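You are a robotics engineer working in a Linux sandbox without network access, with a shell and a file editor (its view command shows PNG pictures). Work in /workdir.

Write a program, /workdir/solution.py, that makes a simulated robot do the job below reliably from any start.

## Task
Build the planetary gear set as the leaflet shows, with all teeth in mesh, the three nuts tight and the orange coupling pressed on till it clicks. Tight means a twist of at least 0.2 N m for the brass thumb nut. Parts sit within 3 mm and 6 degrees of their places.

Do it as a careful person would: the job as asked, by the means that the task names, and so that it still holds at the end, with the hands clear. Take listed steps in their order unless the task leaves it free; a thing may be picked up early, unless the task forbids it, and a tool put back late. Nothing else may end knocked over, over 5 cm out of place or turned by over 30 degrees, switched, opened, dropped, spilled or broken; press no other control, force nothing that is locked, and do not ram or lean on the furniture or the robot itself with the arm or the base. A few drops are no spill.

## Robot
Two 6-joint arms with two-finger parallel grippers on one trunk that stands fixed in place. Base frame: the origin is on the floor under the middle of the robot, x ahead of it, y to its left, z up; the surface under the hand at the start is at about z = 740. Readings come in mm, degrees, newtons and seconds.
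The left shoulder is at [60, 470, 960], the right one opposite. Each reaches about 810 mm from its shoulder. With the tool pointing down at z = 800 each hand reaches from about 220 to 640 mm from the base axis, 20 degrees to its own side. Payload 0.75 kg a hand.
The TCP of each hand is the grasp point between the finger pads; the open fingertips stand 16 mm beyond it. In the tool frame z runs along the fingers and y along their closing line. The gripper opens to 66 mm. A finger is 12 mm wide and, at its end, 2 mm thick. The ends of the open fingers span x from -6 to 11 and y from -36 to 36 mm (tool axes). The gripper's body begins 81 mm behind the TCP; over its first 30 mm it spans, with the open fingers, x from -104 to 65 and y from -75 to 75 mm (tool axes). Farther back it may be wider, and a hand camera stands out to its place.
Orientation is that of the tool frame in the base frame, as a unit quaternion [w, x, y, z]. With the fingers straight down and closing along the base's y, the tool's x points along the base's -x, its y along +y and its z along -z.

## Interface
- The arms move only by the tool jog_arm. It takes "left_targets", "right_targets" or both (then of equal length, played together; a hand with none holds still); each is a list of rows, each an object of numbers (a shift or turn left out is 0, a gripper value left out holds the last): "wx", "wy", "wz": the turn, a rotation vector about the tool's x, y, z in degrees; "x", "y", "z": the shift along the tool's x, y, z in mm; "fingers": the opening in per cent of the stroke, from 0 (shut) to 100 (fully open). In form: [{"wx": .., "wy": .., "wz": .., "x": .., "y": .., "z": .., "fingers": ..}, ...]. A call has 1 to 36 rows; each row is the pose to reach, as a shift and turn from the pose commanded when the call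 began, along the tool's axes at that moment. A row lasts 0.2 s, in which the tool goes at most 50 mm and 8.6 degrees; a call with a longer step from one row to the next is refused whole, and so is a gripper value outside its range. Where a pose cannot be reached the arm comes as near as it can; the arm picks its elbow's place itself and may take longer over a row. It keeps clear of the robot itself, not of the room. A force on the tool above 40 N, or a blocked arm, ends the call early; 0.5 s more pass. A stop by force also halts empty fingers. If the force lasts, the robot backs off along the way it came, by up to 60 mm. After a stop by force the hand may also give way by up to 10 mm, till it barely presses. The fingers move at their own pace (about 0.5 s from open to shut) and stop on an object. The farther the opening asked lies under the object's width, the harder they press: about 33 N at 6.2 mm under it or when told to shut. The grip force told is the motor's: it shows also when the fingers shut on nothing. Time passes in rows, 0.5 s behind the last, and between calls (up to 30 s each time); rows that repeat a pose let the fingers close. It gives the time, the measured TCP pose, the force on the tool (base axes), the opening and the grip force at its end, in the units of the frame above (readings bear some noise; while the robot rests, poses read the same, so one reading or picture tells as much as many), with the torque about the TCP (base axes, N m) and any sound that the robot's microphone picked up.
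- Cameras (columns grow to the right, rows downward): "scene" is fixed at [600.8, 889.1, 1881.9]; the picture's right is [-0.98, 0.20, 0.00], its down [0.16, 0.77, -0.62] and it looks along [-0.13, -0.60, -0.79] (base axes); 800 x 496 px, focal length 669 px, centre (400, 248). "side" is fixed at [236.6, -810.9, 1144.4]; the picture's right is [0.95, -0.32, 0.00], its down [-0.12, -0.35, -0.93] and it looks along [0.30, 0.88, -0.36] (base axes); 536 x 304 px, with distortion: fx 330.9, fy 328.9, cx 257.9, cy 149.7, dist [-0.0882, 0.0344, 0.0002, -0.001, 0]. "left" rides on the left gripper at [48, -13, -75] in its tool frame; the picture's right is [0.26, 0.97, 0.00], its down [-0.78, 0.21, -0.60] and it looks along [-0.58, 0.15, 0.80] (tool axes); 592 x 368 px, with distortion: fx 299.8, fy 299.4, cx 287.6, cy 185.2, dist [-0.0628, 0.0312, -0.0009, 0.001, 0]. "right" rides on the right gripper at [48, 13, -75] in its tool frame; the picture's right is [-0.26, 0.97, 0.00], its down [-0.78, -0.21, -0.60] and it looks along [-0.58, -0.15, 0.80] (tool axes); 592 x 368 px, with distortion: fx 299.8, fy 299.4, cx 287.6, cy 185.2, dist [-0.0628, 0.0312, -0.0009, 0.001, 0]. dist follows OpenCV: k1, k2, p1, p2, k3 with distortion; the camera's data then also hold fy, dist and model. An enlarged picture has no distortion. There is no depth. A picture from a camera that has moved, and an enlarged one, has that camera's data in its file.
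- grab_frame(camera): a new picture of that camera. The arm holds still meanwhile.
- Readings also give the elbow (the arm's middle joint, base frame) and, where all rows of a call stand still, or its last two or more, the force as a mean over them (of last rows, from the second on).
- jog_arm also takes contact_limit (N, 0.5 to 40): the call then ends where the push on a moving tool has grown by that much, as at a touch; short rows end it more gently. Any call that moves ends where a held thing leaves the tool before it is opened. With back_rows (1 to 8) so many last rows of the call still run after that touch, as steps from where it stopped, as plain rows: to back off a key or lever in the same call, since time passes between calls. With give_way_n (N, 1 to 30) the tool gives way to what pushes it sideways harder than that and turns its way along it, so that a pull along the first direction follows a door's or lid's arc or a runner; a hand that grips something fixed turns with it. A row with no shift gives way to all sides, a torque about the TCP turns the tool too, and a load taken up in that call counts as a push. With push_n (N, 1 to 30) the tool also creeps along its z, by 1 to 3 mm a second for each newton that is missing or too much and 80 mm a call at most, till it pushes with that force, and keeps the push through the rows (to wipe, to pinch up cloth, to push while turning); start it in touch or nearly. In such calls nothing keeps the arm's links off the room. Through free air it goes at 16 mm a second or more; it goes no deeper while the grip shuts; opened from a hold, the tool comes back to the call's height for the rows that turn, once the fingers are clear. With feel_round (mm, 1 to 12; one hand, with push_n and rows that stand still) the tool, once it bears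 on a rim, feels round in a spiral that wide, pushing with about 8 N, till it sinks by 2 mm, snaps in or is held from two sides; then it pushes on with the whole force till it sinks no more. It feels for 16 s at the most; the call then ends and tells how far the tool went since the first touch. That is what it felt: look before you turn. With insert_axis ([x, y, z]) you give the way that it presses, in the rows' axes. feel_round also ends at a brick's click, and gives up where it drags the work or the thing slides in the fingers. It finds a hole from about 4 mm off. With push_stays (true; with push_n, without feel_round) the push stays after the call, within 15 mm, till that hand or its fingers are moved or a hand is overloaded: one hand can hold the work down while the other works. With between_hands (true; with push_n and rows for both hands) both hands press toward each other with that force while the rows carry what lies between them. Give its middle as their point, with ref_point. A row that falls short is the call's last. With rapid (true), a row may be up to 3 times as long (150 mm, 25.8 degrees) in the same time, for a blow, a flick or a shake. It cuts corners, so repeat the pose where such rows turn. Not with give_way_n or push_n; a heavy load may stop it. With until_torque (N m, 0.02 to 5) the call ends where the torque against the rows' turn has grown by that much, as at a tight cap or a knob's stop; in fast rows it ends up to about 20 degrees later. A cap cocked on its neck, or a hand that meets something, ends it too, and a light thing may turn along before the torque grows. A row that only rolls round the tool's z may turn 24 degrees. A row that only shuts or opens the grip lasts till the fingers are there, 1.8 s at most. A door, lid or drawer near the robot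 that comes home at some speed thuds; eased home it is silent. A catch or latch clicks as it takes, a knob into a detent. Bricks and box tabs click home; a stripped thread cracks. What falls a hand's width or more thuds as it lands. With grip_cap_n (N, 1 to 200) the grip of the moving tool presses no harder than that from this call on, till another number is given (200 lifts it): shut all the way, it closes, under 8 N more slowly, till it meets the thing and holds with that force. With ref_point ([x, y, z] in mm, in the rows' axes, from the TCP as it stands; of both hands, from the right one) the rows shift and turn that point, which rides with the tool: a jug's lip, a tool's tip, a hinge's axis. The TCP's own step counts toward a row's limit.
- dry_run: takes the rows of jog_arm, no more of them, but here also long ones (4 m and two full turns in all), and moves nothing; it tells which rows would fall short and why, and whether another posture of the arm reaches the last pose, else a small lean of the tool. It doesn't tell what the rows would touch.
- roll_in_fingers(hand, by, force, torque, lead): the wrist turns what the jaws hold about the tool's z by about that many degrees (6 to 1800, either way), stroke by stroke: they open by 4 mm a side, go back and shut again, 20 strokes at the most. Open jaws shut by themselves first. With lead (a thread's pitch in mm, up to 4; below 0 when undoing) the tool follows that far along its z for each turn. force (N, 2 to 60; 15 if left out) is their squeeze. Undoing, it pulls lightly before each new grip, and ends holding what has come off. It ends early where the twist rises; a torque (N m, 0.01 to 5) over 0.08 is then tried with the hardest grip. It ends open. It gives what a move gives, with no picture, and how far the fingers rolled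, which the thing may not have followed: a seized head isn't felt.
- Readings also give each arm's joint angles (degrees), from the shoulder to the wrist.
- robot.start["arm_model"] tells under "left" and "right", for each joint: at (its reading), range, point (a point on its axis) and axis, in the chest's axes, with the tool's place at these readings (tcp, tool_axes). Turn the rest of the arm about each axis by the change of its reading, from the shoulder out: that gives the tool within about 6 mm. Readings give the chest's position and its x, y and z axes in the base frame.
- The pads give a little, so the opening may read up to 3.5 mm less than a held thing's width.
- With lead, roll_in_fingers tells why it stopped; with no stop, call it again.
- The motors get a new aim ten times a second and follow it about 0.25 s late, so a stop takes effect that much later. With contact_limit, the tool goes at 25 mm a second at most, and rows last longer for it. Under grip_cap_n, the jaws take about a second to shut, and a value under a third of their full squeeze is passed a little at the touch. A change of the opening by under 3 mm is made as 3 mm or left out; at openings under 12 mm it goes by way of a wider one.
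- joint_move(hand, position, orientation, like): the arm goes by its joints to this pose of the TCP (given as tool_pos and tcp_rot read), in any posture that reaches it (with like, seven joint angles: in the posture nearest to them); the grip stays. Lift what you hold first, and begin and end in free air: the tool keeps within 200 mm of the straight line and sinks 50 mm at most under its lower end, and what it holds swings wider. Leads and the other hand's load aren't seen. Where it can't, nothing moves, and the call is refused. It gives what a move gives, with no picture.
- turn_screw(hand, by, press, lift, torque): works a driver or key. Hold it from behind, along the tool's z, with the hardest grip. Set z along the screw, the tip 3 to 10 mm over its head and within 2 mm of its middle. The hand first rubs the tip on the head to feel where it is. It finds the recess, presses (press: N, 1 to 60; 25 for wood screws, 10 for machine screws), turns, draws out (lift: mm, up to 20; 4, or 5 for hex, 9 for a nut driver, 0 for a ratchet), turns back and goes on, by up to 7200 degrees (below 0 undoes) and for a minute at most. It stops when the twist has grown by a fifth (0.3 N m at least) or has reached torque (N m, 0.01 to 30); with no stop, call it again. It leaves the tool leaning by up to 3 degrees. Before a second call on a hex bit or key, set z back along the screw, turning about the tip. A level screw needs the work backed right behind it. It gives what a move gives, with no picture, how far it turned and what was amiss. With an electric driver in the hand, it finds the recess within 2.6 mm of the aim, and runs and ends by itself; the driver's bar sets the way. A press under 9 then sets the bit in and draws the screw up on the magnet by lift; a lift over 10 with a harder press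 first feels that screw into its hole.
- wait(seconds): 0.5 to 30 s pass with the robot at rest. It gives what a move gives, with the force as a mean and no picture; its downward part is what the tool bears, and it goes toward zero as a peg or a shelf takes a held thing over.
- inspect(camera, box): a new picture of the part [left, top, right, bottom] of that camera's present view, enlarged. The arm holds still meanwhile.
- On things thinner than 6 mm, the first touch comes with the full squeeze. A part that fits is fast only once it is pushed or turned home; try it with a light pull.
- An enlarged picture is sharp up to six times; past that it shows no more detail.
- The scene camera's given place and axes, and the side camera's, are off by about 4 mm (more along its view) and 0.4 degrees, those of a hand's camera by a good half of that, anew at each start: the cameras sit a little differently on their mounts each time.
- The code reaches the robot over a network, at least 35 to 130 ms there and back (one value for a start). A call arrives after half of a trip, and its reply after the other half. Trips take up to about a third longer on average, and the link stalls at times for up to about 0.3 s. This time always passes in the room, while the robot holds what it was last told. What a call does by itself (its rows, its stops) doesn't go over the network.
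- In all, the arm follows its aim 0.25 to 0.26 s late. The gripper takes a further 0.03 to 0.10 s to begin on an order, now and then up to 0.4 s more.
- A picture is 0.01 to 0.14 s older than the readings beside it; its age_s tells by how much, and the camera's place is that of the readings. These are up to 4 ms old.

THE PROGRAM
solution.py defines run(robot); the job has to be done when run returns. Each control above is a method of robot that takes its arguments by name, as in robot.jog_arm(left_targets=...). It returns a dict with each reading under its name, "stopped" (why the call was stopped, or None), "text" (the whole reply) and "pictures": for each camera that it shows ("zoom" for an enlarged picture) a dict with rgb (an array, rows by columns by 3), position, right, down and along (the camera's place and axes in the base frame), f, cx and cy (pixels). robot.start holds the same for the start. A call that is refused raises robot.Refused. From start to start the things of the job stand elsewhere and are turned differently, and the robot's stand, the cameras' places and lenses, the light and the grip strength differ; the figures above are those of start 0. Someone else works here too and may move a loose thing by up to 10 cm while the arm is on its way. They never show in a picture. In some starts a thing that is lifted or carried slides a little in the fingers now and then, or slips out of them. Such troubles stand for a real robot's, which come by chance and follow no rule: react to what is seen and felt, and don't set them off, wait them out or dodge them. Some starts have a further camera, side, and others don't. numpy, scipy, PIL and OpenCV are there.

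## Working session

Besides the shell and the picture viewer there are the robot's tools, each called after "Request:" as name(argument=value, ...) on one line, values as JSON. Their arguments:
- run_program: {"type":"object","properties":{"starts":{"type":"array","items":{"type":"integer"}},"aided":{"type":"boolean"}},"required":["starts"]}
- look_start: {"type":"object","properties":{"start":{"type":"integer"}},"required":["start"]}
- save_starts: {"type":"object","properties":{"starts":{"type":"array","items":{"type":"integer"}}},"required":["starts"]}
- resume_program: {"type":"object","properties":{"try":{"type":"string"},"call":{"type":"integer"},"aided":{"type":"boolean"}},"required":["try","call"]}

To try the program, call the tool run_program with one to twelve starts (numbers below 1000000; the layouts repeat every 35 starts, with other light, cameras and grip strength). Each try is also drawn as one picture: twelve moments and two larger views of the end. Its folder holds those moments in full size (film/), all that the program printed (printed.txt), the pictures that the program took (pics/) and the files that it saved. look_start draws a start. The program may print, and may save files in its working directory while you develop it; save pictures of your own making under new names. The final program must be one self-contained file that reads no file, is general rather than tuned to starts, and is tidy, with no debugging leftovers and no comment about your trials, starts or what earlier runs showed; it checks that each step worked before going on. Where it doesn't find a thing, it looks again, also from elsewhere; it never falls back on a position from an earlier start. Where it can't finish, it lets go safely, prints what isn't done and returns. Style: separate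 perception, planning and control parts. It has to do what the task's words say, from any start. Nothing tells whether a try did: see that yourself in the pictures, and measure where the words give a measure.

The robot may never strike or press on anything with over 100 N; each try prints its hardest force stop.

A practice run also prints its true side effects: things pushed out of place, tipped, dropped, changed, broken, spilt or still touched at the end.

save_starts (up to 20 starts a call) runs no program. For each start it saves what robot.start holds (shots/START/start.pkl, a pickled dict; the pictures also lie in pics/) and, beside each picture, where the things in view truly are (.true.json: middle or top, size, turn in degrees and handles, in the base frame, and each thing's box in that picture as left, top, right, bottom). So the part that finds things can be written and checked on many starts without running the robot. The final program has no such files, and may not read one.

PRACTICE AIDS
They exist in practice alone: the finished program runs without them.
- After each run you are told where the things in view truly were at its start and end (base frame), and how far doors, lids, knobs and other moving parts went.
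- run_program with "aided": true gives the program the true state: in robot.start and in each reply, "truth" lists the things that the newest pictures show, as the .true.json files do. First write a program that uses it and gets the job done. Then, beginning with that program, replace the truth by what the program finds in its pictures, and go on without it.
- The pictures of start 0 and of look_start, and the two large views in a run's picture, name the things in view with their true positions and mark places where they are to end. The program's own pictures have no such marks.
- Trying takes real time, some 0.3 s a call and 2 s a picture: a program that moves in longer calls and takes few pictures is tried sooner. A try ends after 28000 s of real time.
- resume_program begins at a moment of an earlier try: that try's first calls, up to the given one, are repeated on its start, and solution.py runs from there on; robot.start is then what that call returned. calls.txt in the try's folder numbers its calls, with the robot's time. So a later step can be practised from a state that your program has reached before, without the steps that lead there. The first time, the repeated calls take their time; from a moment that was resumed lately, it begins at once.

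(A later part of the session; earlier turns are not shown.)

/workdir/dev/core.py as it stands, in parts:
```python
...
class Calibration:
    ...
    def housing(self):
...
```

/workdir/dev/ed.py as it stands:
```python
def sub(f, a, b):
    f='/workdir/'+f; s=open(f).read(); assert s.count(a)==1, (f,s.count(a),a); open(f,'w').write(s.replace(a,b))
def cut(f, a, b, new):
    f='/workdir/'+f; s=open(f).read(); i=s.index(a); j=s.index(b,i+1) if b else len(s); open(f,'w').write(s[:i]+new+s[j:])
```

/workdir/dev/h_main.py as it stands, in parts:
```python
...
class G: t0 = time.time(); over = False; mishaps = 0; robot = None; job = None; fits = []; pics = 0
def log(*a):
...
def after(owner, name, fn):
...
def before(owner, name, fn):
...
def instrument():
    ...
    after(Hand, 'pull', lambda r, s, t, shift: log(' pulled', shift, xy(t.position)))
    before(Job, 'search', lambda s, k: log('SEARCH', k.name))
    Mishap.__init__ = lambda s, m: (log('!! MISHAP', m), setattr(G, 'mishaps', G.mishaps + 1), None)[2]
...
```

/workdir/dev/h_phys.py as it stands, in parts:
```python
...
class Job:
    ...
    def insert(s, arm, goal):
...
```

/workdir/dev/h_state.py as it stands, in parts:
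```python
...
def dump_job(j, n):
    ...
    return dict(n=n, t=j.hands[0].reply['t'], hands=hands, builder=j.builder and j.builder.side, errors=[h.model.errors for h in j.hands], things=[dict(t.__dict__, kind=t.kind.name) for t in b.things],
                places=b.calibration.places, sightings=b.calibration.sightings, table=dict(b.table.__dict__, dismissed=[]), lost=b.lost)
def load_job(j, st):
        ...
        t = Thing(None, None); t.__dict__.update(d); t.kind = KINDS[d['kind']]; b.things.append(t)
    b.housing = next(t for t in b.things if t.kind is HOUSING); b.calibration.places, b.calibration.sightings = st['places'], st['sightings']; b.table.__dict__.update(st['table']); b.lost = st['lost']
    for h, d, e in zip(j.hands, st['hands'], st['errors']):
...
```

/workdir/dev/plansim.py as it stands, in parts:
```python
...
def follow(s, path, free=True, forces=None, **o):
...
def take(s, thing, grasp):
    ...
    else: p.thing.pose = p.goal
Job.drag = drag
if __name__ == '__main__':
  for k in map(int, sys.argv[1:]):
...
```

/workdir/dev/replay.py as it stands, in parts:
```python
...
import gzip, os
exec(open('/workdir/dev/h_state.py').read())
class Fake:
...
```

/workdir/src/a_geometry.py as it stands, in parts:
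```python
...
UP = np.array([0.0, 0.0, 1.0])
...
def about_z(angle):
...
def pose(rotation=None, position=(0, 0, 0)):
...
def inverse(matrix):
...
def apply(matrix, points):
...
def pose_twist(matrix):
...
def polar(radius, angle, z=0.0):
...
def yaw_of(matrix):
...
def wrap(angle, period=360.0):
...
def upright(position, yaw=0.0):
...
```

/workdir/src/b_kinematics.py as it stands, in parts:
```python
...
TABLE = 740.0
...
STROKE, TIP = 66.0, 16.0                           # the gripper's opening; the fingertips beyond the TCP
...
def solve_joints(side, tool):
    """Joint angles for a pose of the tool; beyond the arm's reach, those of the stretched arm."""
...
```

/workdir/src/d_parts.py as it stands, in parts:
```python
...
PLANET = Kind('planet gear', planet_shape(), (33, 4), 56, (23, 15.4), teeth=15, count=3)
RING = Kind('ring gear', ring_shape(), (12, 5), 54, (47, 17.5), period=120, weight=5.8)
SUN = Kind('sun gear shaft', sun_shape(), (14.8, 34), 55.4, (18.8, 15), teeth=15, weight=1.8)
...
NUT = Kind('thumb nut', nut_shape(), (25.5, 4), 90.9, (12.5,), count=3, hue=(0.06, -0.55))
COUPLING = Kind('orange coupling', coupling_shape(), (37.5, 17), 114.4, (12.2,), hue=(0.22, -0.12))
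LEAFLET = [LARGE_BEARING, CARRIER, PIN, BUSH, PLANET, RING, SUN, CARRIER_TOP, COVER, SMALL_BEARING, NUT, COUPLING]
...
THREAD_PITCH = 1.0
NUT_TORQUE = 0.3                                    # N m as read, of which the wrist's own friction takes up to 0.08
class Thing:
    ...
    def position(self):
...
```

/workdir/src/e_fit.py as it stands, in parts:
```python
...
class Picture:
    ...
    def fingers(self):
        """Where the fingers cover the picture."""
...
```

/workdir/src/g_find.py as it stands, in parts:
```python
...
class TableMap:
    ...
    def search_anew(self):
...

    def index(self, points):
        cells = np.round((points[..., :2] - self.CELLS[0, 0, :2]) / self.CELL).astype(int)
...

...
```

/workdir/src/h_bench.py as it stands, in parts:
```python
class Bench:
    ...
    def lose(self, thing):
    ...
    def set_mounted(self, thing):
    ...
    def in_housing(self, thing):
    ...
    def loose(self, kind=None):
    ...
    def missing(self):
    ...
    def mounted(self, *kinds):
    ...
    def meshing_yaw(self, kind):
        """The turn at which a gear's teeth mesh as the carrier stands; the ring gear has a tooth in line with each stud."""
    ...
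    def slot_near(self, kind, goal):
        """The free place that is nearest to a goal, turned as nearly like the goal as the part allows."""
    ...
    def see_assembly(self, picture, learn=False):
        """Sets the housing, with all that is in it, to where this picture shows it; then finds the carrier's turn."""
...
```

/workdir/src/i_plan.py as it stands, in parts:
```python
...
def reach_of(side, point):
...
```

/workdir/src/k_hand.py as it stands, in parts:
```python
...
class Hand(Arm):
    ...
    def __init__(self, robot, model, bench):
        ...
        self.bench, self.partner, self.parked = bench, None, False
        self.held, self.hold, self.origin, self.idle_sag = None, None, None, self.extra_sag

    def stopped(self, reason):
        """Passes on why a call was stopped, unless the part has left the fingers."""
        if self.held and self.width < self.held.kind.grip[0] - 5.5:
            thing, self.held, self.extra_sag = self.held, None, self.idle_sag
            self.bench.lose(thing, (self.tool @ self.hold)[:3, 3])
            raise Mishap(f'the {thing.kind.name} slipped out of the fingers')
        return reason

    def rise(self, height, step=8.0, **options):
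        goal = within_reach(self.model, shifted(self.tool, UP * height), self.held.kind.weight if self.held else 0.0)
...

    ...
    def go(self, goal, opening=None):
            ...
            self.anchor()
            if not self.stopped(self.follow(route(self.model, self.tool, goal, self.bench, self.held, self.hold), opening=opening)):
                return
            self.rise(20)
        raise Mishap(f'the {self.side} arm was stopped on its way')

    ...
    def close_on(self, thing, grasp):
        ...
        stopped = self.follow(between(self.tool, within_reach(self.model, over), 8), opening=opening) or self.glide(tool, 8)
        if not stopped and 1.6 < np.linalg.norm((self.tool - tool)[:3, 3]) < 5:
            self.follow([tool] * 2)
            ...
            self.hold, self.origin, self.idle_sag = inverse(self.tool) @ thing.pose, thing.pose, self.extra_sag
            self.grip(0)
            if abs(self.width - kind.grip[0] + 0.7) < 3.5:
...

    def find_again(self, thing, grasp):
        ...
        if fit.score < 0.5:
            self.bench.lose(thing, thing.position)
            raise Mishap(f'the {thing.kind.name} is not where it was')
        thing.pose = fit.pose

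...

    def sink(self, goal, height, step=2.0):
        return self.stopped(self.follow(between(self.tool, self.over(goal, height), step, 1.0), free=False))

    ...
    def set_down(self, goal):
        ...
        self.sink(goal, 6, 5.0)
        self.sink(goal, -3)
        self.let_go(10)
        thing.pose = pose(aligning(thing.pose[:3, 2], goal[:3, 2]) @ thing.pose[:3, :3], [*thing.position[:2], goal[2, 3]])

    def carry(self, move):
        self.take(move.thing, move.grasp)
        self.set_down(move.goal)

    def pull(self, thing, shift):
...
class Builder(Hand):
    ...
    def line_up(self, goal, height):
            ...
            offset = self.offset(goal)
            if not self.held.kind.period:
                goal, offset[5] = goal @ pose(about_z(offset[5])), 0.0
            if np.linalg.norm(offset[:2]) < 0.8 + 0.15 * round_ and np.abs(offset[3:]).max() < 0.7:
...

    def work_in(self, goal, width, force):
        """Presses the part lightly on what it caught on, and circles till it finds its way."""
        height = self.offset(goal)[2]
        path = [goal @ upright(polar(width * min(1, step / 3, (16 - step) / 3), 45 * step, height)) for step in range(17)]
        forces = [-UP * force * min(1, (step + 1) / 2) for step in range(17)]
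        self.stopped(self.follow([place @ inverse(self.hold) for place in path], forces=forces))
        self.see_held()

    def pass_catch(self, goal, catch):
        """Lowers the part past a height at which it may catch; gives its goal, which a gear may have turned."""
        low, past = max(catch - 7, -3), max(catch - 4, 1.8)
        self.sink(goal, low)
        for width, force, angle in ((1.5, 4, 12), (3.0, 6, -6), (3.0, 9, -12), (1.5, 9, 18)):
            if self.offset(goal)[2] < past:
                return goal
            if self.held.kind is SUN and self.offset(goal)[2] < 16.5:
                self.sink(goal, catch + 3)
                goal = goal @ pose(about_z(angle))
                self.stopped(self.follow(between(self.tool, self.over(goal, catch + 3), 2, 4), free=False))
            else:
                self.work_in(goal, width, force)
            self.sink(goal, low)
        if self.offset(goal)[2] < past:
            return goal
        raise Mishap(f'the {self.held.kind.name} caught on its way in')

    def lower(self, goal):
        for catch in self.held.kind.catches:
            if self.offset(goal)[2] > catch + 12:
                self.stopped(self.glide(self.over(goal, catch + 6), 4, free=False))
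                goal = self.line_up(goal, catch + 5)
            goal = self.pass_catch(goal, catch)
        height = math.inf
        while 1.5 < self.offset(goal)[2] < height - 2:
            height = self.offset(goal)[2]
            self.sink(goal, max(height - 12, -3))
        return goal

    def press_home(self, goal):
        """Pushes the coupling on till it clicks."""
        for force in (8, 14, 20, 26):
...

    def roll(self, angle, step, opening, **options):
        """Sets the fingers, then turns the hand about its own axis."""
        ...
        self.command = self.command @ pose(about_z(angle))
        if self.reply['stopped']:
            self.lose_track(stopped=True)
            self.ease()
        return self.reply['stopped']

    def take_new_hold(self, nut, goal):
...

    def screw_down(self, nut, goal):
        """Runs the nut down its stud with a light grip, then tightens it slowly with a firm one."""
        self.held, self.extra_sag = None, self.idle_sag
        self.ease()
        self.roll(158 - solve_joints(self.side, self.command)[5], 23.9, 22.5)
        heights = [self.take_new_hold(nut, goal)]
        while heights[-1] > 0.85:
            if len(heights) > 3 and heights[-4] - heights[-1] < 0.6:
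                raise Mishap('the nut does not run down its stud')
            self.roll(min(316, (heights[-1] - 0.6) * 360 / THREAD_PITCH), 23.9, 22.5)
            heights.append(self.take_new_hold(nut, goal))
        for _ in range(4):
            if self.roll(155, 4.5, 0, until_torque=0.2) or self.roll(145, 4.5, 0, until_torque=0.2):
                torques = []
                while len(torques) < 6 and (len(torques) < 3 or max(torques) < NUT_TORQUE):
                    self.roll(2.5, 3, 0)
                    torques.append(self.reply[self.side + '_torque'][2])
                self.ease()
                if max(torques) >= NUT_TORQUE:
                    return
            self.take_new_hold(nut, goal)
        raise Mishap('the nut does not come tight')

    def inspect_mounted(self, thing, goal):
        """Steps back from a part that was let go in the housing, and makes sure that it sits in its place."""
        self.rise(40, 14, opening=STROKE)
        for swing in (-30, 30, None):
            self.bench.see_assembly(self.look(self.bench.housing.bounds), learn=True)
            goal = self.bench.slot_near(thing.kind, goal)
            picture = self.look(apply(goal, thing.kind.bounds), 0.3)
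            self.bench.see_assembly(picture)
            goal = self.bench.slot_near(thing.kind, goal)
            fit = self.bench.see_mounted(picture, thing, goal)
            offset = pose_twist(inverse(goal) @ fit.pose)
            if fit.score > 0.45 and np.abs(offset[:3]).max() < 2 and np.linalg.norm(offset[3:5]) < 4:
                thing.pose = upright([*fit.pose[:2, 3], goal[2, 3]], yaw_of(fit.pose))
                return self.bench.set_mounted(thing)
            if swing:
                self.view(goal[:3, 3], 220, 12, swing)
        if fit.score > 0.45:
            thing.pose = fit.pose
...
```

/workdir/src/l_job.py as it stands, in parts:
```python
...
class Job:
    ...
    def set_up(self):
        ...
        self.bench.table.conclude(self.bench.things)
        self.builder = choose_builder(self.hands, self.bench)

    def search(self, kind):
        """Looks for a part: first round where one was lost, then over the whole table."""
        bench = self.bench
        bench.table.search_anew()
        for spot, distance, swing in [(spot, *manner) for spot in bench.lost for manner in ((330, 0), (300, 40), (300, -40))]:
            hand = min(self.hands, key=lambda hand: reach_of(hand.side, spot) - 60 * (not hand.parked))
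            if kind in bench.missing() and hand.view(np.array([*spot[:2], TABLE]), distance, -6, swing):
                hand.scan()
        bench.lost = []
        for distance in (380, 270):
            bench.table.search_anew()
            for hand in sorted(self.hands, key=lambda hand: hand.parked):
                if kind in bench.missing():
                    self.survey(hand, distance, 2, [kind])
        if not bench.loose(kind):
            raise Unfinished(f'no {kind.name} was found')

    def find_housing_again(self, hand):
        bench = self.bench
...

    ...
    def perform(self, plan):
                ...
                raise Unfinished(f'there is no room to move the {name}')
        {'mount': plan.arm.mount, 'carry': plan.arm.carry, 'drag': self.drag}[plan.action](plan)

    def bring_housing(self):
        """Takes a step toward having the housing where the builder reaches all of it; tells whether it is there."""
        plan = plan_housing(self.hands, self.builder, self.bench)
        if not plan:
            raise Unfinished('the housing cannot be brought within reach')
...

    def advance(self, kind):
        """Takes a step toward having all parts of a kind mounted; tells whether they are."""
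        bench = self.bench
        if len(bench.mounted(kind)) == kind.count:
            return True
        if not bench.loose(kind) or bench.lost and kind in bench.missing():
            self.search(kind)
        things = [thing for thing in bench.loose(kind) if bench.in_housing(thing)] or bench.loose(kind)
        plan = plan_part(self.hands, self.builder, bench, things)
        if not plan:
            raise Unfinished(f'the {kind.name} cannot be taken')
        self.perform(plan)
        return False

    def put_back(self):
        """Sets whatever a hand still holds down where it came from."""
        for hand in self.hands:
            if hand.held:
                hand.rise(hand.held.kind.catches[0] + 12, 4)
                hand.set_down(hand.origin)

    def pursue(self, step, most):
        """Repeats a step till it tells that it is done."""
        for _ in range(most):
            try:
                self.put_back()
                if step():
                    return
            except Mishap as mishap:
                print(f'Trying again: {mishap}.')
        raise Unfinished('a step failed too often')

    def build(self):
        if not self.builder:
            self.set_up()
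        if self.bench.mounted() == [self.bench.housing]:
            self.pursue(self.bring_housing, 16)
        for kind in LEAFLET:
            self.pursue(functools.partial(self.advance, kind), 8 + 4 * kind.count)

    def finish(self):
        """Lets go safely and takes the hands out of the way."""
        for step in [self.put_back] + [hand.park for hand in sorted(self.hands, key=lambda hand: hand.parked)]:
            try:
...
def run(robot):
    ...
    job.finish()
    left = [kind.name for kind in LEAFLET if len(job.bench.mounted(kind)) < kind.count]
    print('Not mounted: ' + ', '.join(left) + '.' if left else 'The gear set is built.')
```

```bash
cd /workdir; python - <<'E'
import sys; sys.path.insert(0,'dev')
from ed import *
f='src/k_hand.py'
sub(f,"        self.held, self.hold, self.origin, self.idle_sag = None, None, None, self.extra_sag\n","        self.held, self.hold, self.idle_sag = None, None, self.extra_sag\n")
cut(f,'    def stopped(','    def rise','''    def empty(self):
        """Takes note that the part is no longer in the fingers; gives that part."""
        thing, self.held, self.extra_sag = self.held, None, self.idle_sag
        thing.pose = self.tool @ self.hold
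        return thing

    def stopped(self, reason):
        """Passes on why a call was stopped, unless the part has left the fingers."""
        if self.held and self.width < self.held.kind.grip[0] - 5.5:
            thing = self.empty()
            if not self.bench.in_housing(thing):
                self.bench.lose(thing)
            raise Mishap(f'the {thing.kind.name} slipped out of the fingers')
        return reason

''')
sub(f,'''            if not self.stopped(self.follow(route(self.model, self.tool, goal, self.bench, self.held, self.hold), opening=opening)):
                return
''','''            path = route(self.model, self.tool, goal, self.bench, self.held, self.hold)
            if self.stopped(self.follow(path, opening=opening)) in (None, 'out of reach'):
                return
''')
cut(f,"        if not stopped and 1.6 <","            self.grip(0)",'''        for least in (1.6, 2.5, 3.0):
            if not stopped and least < np.linalg.norm((self.tool - tool)[:3, 3]) < 8:
                stopped = self.follow([tool] * 2)
        if not stopped and np.linalg.norm((self.tool - tool)[:3, 3]) < 4:
            self.hold, self.idle_sag = inverse(self.tool) @ thing.pose, self.extra_sag
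''')
sub(f,"            self.bench.lose(thing, thing.position)\n","            self.bench.lose(thing)\n")
sub(f,'''    def sink(self, goal, height, step=2.0):''','''    def height(self, goal):
        """How far the highest side of the part in the fingers stands over its goal."""
        offset = self.offset(goal)
        return offset[2] + self.held.kind.radius * math.radians(max(0.0, np.linalg.norm(offset[3:5]) - 1.5))

    def sink(self, goal, height, step=2.0):''')
sub(f,'''        thing, self.held, self.extra_sag = self.held, None, self.idle_sag
        thing.pose = self.tool @ self.hold
        self.ease()
''','''        thing = self.empty()
        self.ease()
''')
sub(f,'''        self.sink(goal, -3)
        self.let_go(10)
''','''        self.sink(goal, -3)
        if self.offset(goal)[2] > 2.5:
            self.sink(goal, -6)
        if self.offset(goal)[2] > 4:
            self.bench.table.keep_off(goal[:3, 3])
            raise Mishap(f'the {thing.kind.name} does not come down on the table')
        self.let_go(10)
''')
sub('src/g_find.py','''    def index(self, points):''','''    def keep_off(self, point):
        self.room = np.minimum(self.room, np.linalg.norm(self.CELLS[..., :2] - point[:2], axis=2))

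    def index(self, points):''')
sub(f,"            if not self.held.kind.period:\n                goal, offset[5]","            if not self.held.kind.pitch:\n                goal, offset[5]")
cut(f,'    def work_in(','    def roll(','''    def work_in(self, goal, width, force):
        """Presses the part lightly on what it caught on, and circles and twists it till it finds its way."""
        height, twist = self.height(goal), min(5.0, math.degrees(width / self.held.kind.radius))
        path, forces = [], []
        for step in range(17):
            swell = min(1, step / 3, (16 - step) / 3)
            place = upright(polar(width * swell, 45 * step, height), twist * swell * math.sin(1.25 * step))
            path.append(goal @ place @ inverse(self.hold))
            forces.append(-UP * force * min(1, (step + 1) / 2))
        self.stopped(self.follow(path, forces=forces))

    def sinks_to(self, goal, low):
        """Lowers the part toward a height; tells whether it has come down that far."""
        self.sink(goal, low)
        if self.held.kind.period or self.height(goal) > max(low + 3, 1.8):
            self.see_held()
        return self.height(goal) < max(low + 3.5, 1.8)

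    def get_down(self, goal, low):
        """Lowers the part to a height, past whatever it catches on; gives its goal, which a gear may have turned."""
        for width, force, angle in ((1.5, 4, 0), (3.0, 6, 0), (1.5, 9, 9), (3.0, 9, -18)):
            if self.sinks_to(goal, low):
                return goal
            height = self.height(goal)
            if angle and self.held.kind is SUN and abs(height - SUN.catches[-1]) < 1.5:
                self.sink(goal, height + 3)
                goal = goal @ pose(about_z(angle))
                self.sink(goal, height + 3)
                self.sink(goal, height - 1)
            self.work_in(goal, width, force)
        if self.sinks_to(goal, low):
            return goal
        raise Mishap(f'the {self.held.kind.name} caught on its way in')

    def lower(self, goal):
        kind = self.held.kind
        for catch in [catch for catch in kind.catches if catch < self.height(goal) + 2]:
            if self.height(goal) > catch + 12:
                self.stopped(self.glide(self.over(goal, catch + 6), 4, free=False))
                goal = self.line_up(goal, catch + 5)
            goal = self.get_down(goal, max(catch - 7, -3))
        while kind not in (NUT, COUPLING) and self.height(goal) > 1.8:
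            goal = self.get_down(goal, max(self.height(goal) - 12, -3))
        return goal

    def press_home(self, goal):
        """Pushes the coupling on till it clicks."""
        for force in (8, 14, 20, 26, 32):
            tool = self.over(goal, self.offset(goal)[2])
            self.stopped(self.follow([tool] * 4, forces=[-UP * force * share for share in (0.7, 0.85, 1, 1)]))
            if {'snap', 'click'} & set(self.sounds):
                return
        raise Mishap('the coupling does not click')

''')
sub(f,'''        if self.reply['stopped']:
            self.lose_track(stopped=True)
            self.ease()
        return self.reply['stopped']
''','''        if stopped := self.reply['stopped']:
            self.lose_track(stopped=True)
            self.ease()
        return stopped
''')
cut(f,'    def screw_down(',None,'''    def screw_down(self, nut, goal):
        """Runs the nut down its stud with a light grip, then tightens it slowly with a firm one."""
        self.ease()
        self.roll(158 - solve_joints(self.side, self.command)[5], 23.9, 22.5)
        heights = [self.take_new_hold(nut, goal)]
        while heights[-1] > 1.9 and (len(heights) < 4 or heights[-4] - heights[-1] > 0.6):
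            self.roll(min(316, (heights[-1] - 1.3) * 360 / THREAD_PITCH), 23.9, 22.5)
            heights.append(self.take_new_hold(nut, goal))
        if heights[-1] > 3:
            raise Mishap('the nut does not run down its stud')
        for _ in range(6):
            if self.roll(155, 4.5, 0, until_torque=0.2) or self.roll(145, 4.5, 0, until_torque=0.2):
                torques = []
                while len(torques) < 6 and (len(torques) < 3 or max(torques) < NUT_TORQUE):
                    self.roll(2.5, 3, 0)
                    torques.append(self.reply[self.side + '_torque'][2])
                self.ease()
                if max(torques) >= NUT_TORQUE:
                    return
            self.take_new_hold(nut, goal)
        raise Mishap('the nut does not come tight')

    def tighten(self, goal):
        """Screws the nut in the fingers down, and draws the hand off it."""
        nut = self.empty()
        try:
            self.screw_down(nut, goal)
        finally:
            self.grip(34)
            self.rise(45, 6)
            self.anchor()
            self.roll(-solve_joints(self.side, self.command)[5], 23.9, STROKE)

    def measure(self, thing, goal):
        """A close look at a part in the housing; gives its fit and its place."""
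        picture = self.look(apply(goal, thing.kind.bounds), 0.3)
        self.bench.see_assembly(picture)
        goal = self.bench.slot_near(thing.kind, goal)
        return self.bench.see_mounted(picture, thing, goal), goal

    def inspect_mounted(self, thing, goal):
        """Steps back from a part that was let go in the housing, and makes sure that it sits in its place."""
        self.rise(40, 14, opening=STROKE)
        best, slack = None, min(len(thing.failures), 2)
        for swing in (None, -30, 30):
            if swing:
                self.view(goal[:3, 3], 220, 12, swing)
            self.bench.see_assembly(self.look(self.bench.housing.bounds), learn=True)
            fit, goal = self.measure(thing, self.bench.slot_near(thing.kind, goal))
            if fit.score > (best.score - 0.05 if best else 0.45):
                best, thing.pose, offset = fit, fit.pose, pose_twist(inverse(goal) @ fit.pose)
                if np.abs(offset[:3]).max() < 1.9 + 0.4 * slack and np.linalg.norm(offset[3:5]) < 3 + slack:
                    thing.pose = upright([*fit.pose[:2, 3], goal[2, 3]], yaw_of(fit.pose))
                    return self.bench.set_mounted(thing)
        if not best:
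            self.bench.lose(thing)
        raise Mishap(f'the {thing.kind.name} does not sit in its place')

    def check_mesh(self):
        """Measures how the planets' teeth stand. One on whose teeth the ring gear would land no longer counts as mounted."""
        bench, errors = self.bench, {}
        self.view(bench.housing.position + UP * PLANET.seat, 190)
        bench.see_assembly(self.look(bench.housing.bounds), learn=True)
        for planet in bench.mounted(PLANET):
            fit = bench.see_mounted(self.look(planet.bounds, 0.3), planet, planet.pose)
            planet.pose = upright(planet.position, yaw_of(fit.pose))
            errors[planet] = abs(wrap(yaw_of(fit.pose) - bench.meshing_yaw(PLANET), PLANET.pitch))
        worst = max(errors, key=errors.get)
        worst.mounted = errors[worst] < 0.28 * PLANET.pitch
        return worst.mounted

    def bring(self, move):
        """Takes a part from the table and holds it straight over its place; gives that place."""
        thing, kind, yaw = move.thing, move.thing.kind, yaw_of(move.thing.pose)
        self.take(thing, move.grasp)
        goal = self.bench.slot_near(kind, move.goal @ pose(about_z(yaw_of(thing.pose) - yaw)))
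        self.travel(self.over(goal, kind.catches[0] + 7))
        self.see_held()
        return self.line_up(goal, kind.catches[0] + 3)

    def take_again(self, move):
        """Grips a part that does not sit right in the housing and lifts it clear of what it caught on; gives its place."""
        thing, kind = move.thing, move.thing.kind
        self.find_again(thing, move.grasp)
        self.close_on(thing, move.grasp)
        self.held = thing
        self.see_held()
        goal = self.bench.slot_near(kind, thing.pose)
        height = self.height(goal)
        if kind is NUT and height < 5.5:
            return goal
        if height > 1.8:
            height = min([catch for catch in kind.catches if catch > height - 4], default=height) + 2
        self.sink(goal, height + 2)
        self.see_held()
        return self.line_up(goal, height + 2)

    def mount(self, move):
        thing, kind, goal = move.thing, move.thing.kind, move.goal
        self.sounds = []
        try:
            goal = self.lower(self.take_again(move) if self.bench.in_housing(thing) else self.bring(move))
            if kind is COUPLING:
                self.press_home(goal)
        except Mishap:
            if self.held or kind in (NUT, COUPLING) or thing not in self.bench.things or not self.bench.in_housing(thing):
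                raise
            self.grip(kind.grip[0] + 6)
            self.rise(kind.height + 25, 5.0)
        if self.held and kind is NUT:
            self.tighten(goal)
        elif self.held:
            self.let_go(6)
        self.inspect_mounted(thing, goal)
''')
f='src/l_job.py'
cut(f,'    def search(self, kind):','    def find_housing_again','''    def search(self, kind):
        """Looks for a part: first round where one was lost, then over the whole table."""
        bench = self.bench
        bench.table.search_anew()
        for thing in [thing for thing in bench.lost if thing.kind is kind]:
            bench.lost.remove(thing)
            for distance, swing in ((330, 0), (300, 40), (300, -40)):
                hand = min(self.hands, key=lambda hand: reach_of(hand.side, thing.position) - 60 * (not hand.parked))
                if kind in bench.missing() and hand.view(np.array([*thing.position[:2], TABLE]), distance, -6, swing):
                    hand.scan()
        for distance in (380, 270):
            bench.table.search_anew()
            for hand in sorted(self.hands, key=lambda hand: hand.parked):
                if kind in bench.missing():
                    self.survey(hand, distance, 2, [kind])

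''')
sub(f,'''        {'mount': plan.arm.mount, 'carry': plan.arm.carry, 'drag': self.drag}[plan.action](plan)
''','''        try:
            {'mount': plan.arm.mount, 'carry': plan.arm.carry, 'drag': self.drag}[plan.action](plan)
        except Mishap:
            plan.thing.failures.append((plan.arm.side, plan.grasp.heading))
            raise
''')
cut(f,'    def advance(','    def finish(','''    def advance(self, kind):
        """Takes a step toward mounting a part of this kind."""
        bench = self.bench
        if not bench.loose(kind):
            self.search(kind)
        if not bench.loose(kind):
            raise Unfinished(f'no {kind.name} was found')
        things = [thing for thing in bench.loose(kind) if bench.in_housing(thing)] or bench.loose(kind)
        plan = plan_part(self.hands, self.builder, bench, things)
        if not plan:
            raise Unfinished(f'the {kind.name} cannot be taken')
        ring_is_next = kind is RING and plan.action == 'mount' and not plan.blockers and not bench.in_housing(plan.thing)
        if not ring_is_next or self.builder.check_mesh():
            self.perform(plan)

    def put_down(self):
        """Sets whatever a hand still holds down on the table."""
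        for hand in self.hands:
            if thing := hand.held:
                thing.pose = hand.tool @ hand.hold
                clear = self.bench.housing.position[2] + thing.kind.seat + thing.kind.catches[0] + 10
                hand.rise(max(15.0, (clear - thing.position[2]) * self.bench.in_housing(thing)), 4)
                place = resting_place(hand.model, self.bench, thing, hand.hold)
                if place is None:
                    raise Unfinished(f'there is no room to set the {thing.kind.name} down')
                hand.set_down(place)

    def attempt(self, step, *arguments):
        """Clears up after what went wrong before, then tries a step; gives what the step tells."""
        try:
            self.put_down()
            while self.bench.lost:
                self.search(self.bench.lost[0].kind)
            return step(*arguments)
        except Mishap as mishap:
            print(f'Trying again: {mishap}.')
            return False

    def remaining(self):
        return [kind for kind in LEAFLET if len(self.bench.mounted(kind)) < kind.count]

    def build(self):
        if not self.builder and not any(self.attempt(self.set_up) for _ in range(3)):
            raise Unfinished('the table could not be looked over')
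        if len(self.bench.mounted()) == 1 and not any(self.attempt(self.bring_housing) for _ in range(16)):
            raise Unfinished('the housing does not come within reach')
        steps = collections.Counter()
        while self.remaining():
            kind = self.remaining()[0]
            steps[kind] += 1
            if steps[kind] > 14 + 4 * kind.count:
                raise Unfinished(f'the {kind.name} failed too often')
            self.attempt(self.advance, kind)

''')
sub(f,"[self.put_back] +","[self.put_down] +")
sub(f,"            except Mishap as mishap:\n                print(f'While letting go, {mishap}.')","            except (Mishap, Unfinished) as trouble:\n                print(f'While letting go, {trouble}.')")
sub(f,"        self.builder = choose_builder(self.hands, self.bench)\n","        self.builder = choose_builder(self.hands, self.bench)\n        return True\n")
sub(f,"    left = [kind.name for kind in LEAFLET if len(job.bench.mounted(kind)) < kind.count]\n","    left = [kind.name for kind in job.remaining()]\n")
# harness
sub('dev/h_state.py',"lost=b.lost)","lost=[])")
sub('dev/h_state.py',"b.lost = st['lost']","b.lost = []")
sub('dev/h_main.py',"    before(Job, 'search',","    after(Builder, 'check_mesh', lambda r, s: log('MESH', r, [round(float(wrap(yaw_of(t.pose) - s.bench.meshing_yaw(PLANET), 24)), 1) for t in s.bench.things if t.kind is PLANET], G.carrier))\n    before(Job, 'search',")
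sub('dev/plansim.py',"Job.drag = drag\n","Job.drag = drag; Builder.check_mesh = lambda s: True\n")
E
dev/build.sh; cd dev; (OMP_NUM_THREADS=1 python plansim.py 12 13 14 15 16 17 > /tmp/a.txt 2>&1 &) ; OMP_NUM_THREADS=1 python plansim.py 18 19 20 21 22 23 2>&1 | cut -c1-420; sleep 20; cut -c1-420 /tmp/a.txt
```

```text
18 left OK 50s 1700 l:carry-bush(516>510 c0.2 l0) l:carry-gear(417>340 c0.2 l0) l:carry-pin(476>464 c0.5 l0) l:carry-pin(490>403 c0.6 l0) l:carry-nut(540>360 c1.0 l0) l:DRAG-hous(676>488 c11.5 l24) l:larg(430 c4.1 l0) l:DRAG-carr(741>681 c27.4 l50) l:carr(681 c8.1 l30) r:carry-cove(500>361 c3.7 l0) r:DRAG-ring(636>481 c19.4 l0) r:carry-ring(481>596 c25.5 l42) l:ring(564 c7.5 l24) r:carry-top(620>594 c4.8 l12) r:carry
Traceback (most recent call last):
  File "/workdir/dev/plansim.py", line 44, in <module>
    try: j.build(); end = 'OK'
         ~~~~~~~^^
  File "/workdir/dev/lib.py", line 2250, in build
    self.attempt(self.advance, kind)
    ~~~~~~~~~~~~^^^^^^^^^^^^^^^^^^^^
  File "/workdir/dev/lib.py", line 2231, in attempt
    return step(*arguments)
  File "/workdir/dev/lib.py", line 2202, in advance
    self.search(kind)
    ~~~~~~~~~~~^^^^^^
  File "/workdir/dev/lib.py", line 2150, in search
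    self.survey(hand, distance, 2, [kind])
    ~~~~~~~~~~~^^^^^^^^^^^^^^^^^^^^^^^^^^^
  File "/workdir/dev/lib.py", line 2112, in survey
    views = [(view, table.would_search(wide, view @ hand.model.mount) & share) for view in survey_views(hand.model, distance)]
                    ~~~~~~~~~~~~~~~~~~^^^^^^^^^^^^^^^^^^^^^^^^^^^^^^^
  File "/workdir/dev/lib.py", line 934, in would_search
    return ((picture.sample(picture.view_depth, self.CELLS, camera) * distance / picture.f > 28)
             ^^^^^^^^^^^^^^
AttributeError: 'NoneType' object has no attribute 'sample'
12 left OK 34s 1433 l:carry-nut(441>402 c0.2 l0) l:DRAG-hous(561>482 c4.6 l0) l:larg(331 c4.0 l0) l:carr(635 c3.7 l18) !jump2 r:carry-cove(488>463 c3.8 l0) l:DRAG-ring(691>549 c13.7 l30) l:ring(549 c6.8 l18) r:carry-top(510>552 c3.3 l0) r:carry-cove(463>550 c5.1 l12) r:carry-smal(367>546 c7.0 l0) l:smal(528 c4.0 l0) l:carry-nut(419>550 c6.5 l12) r:carry-coup(417>520 c3.0 l0)
13 left OK 38s 1505 l:carry-bush(521>402 c6.3 l0) l:DRAG-hous(555>515 c5.8 l0) l:larg(298 c4.3 l0) l:carr(582 c3.4 l18) l:pin(659 c3.1 l18) r:carry-cove(503>367 c3.7 l0) l:DRAG-ring(725>553 c17.7 l42) l:ring(553 c5.8 l18) r:carry-top(669>555 c6.9 l24) r:carry-cove(367>547 c6.4 l6) r:carry-smal(588>572 c7.4 l0) l:smal(502 c4.0 l0) r:carry-nut(370>541 c3.3 l0) l:carry-nut(696>559 c9.0 l30) r:carry-coup(519>572 c3.0 l0)
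```

```bash
cd /workdir; ls; wc -l src/*.py; cat /tmp/a.txt | tail -40; ls runs | tail -15
```

```text
__pycache__
dev
pics
runs
shots
solution.py
src
src_bak_040
st
start0
v
   125 src/a_geometry.py
   105 src/b_kinematics.py
   156 src/c_shape.py
   171 src/d_parts.py
   219 src/e_fit.py
    42 src/f_calib.py
   154 src/g_find.py
   171 src/h_bench.py
   374 src/i_plan.py
   124 src/j_arm.py
   408 src/k_hand.py
   220 src/l_job.py
  2269 total
12 left OK 34s 1433 l:carry-nut(441>402 c0.2 l0) l:DRAG-hous(561>482 c4.6 l0) l:larg(331 c4.0 l0) l:carr(635 c3.7 l18) !jump2 r:carry-cove(488>463 c3.8 l0) l:DRAG-ring(691>549 c13.7 l30) l:ring(549 c6.8 l18) r:carry-top(510>552 c3.3 l0) r:carry-cove(463>550 c5.1 l12) r:carry-smal(367>546 c7.0 l0) l:smal(528 c4.0 l0) l:carry-nut(419>550 c6.5 l12) r:carry-coup(417>520 c3.0 l0)
13 left OK 38s 1505 l:carry-bush(521>402 c6.3 l0) l:DRAG-hous(555>515 c5.8 l0) l:larg(298 c4.3 l0) l:carr(582 c3.4 l18) l:pin(659 c3.1 l18) r:carry-cove(503>367 c3.7 l0) l:DRAG-ring(725>553 c17.7 l42) l:ring(553 c5.8 l18) r:carry-top(669>555 c6.9 l24) r:carry-cove(367>547 c6.4 l6) r:carry-smal(588>572 c7.4 l0) l:smal(502 c4.0 l0) r:carry-nut(370>541 c3.3 l0) l:carry-nut(696>559 c9.0 l30) r:carry-coup(519>572 c3.0 l0)
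040_start50
040_start51
040_start52
040_start53
040_start54
040_start55
040_start56
040_start57
040_start58
041_start56
042_start52
043_start56
044_start52
045_start0
045_start1
```

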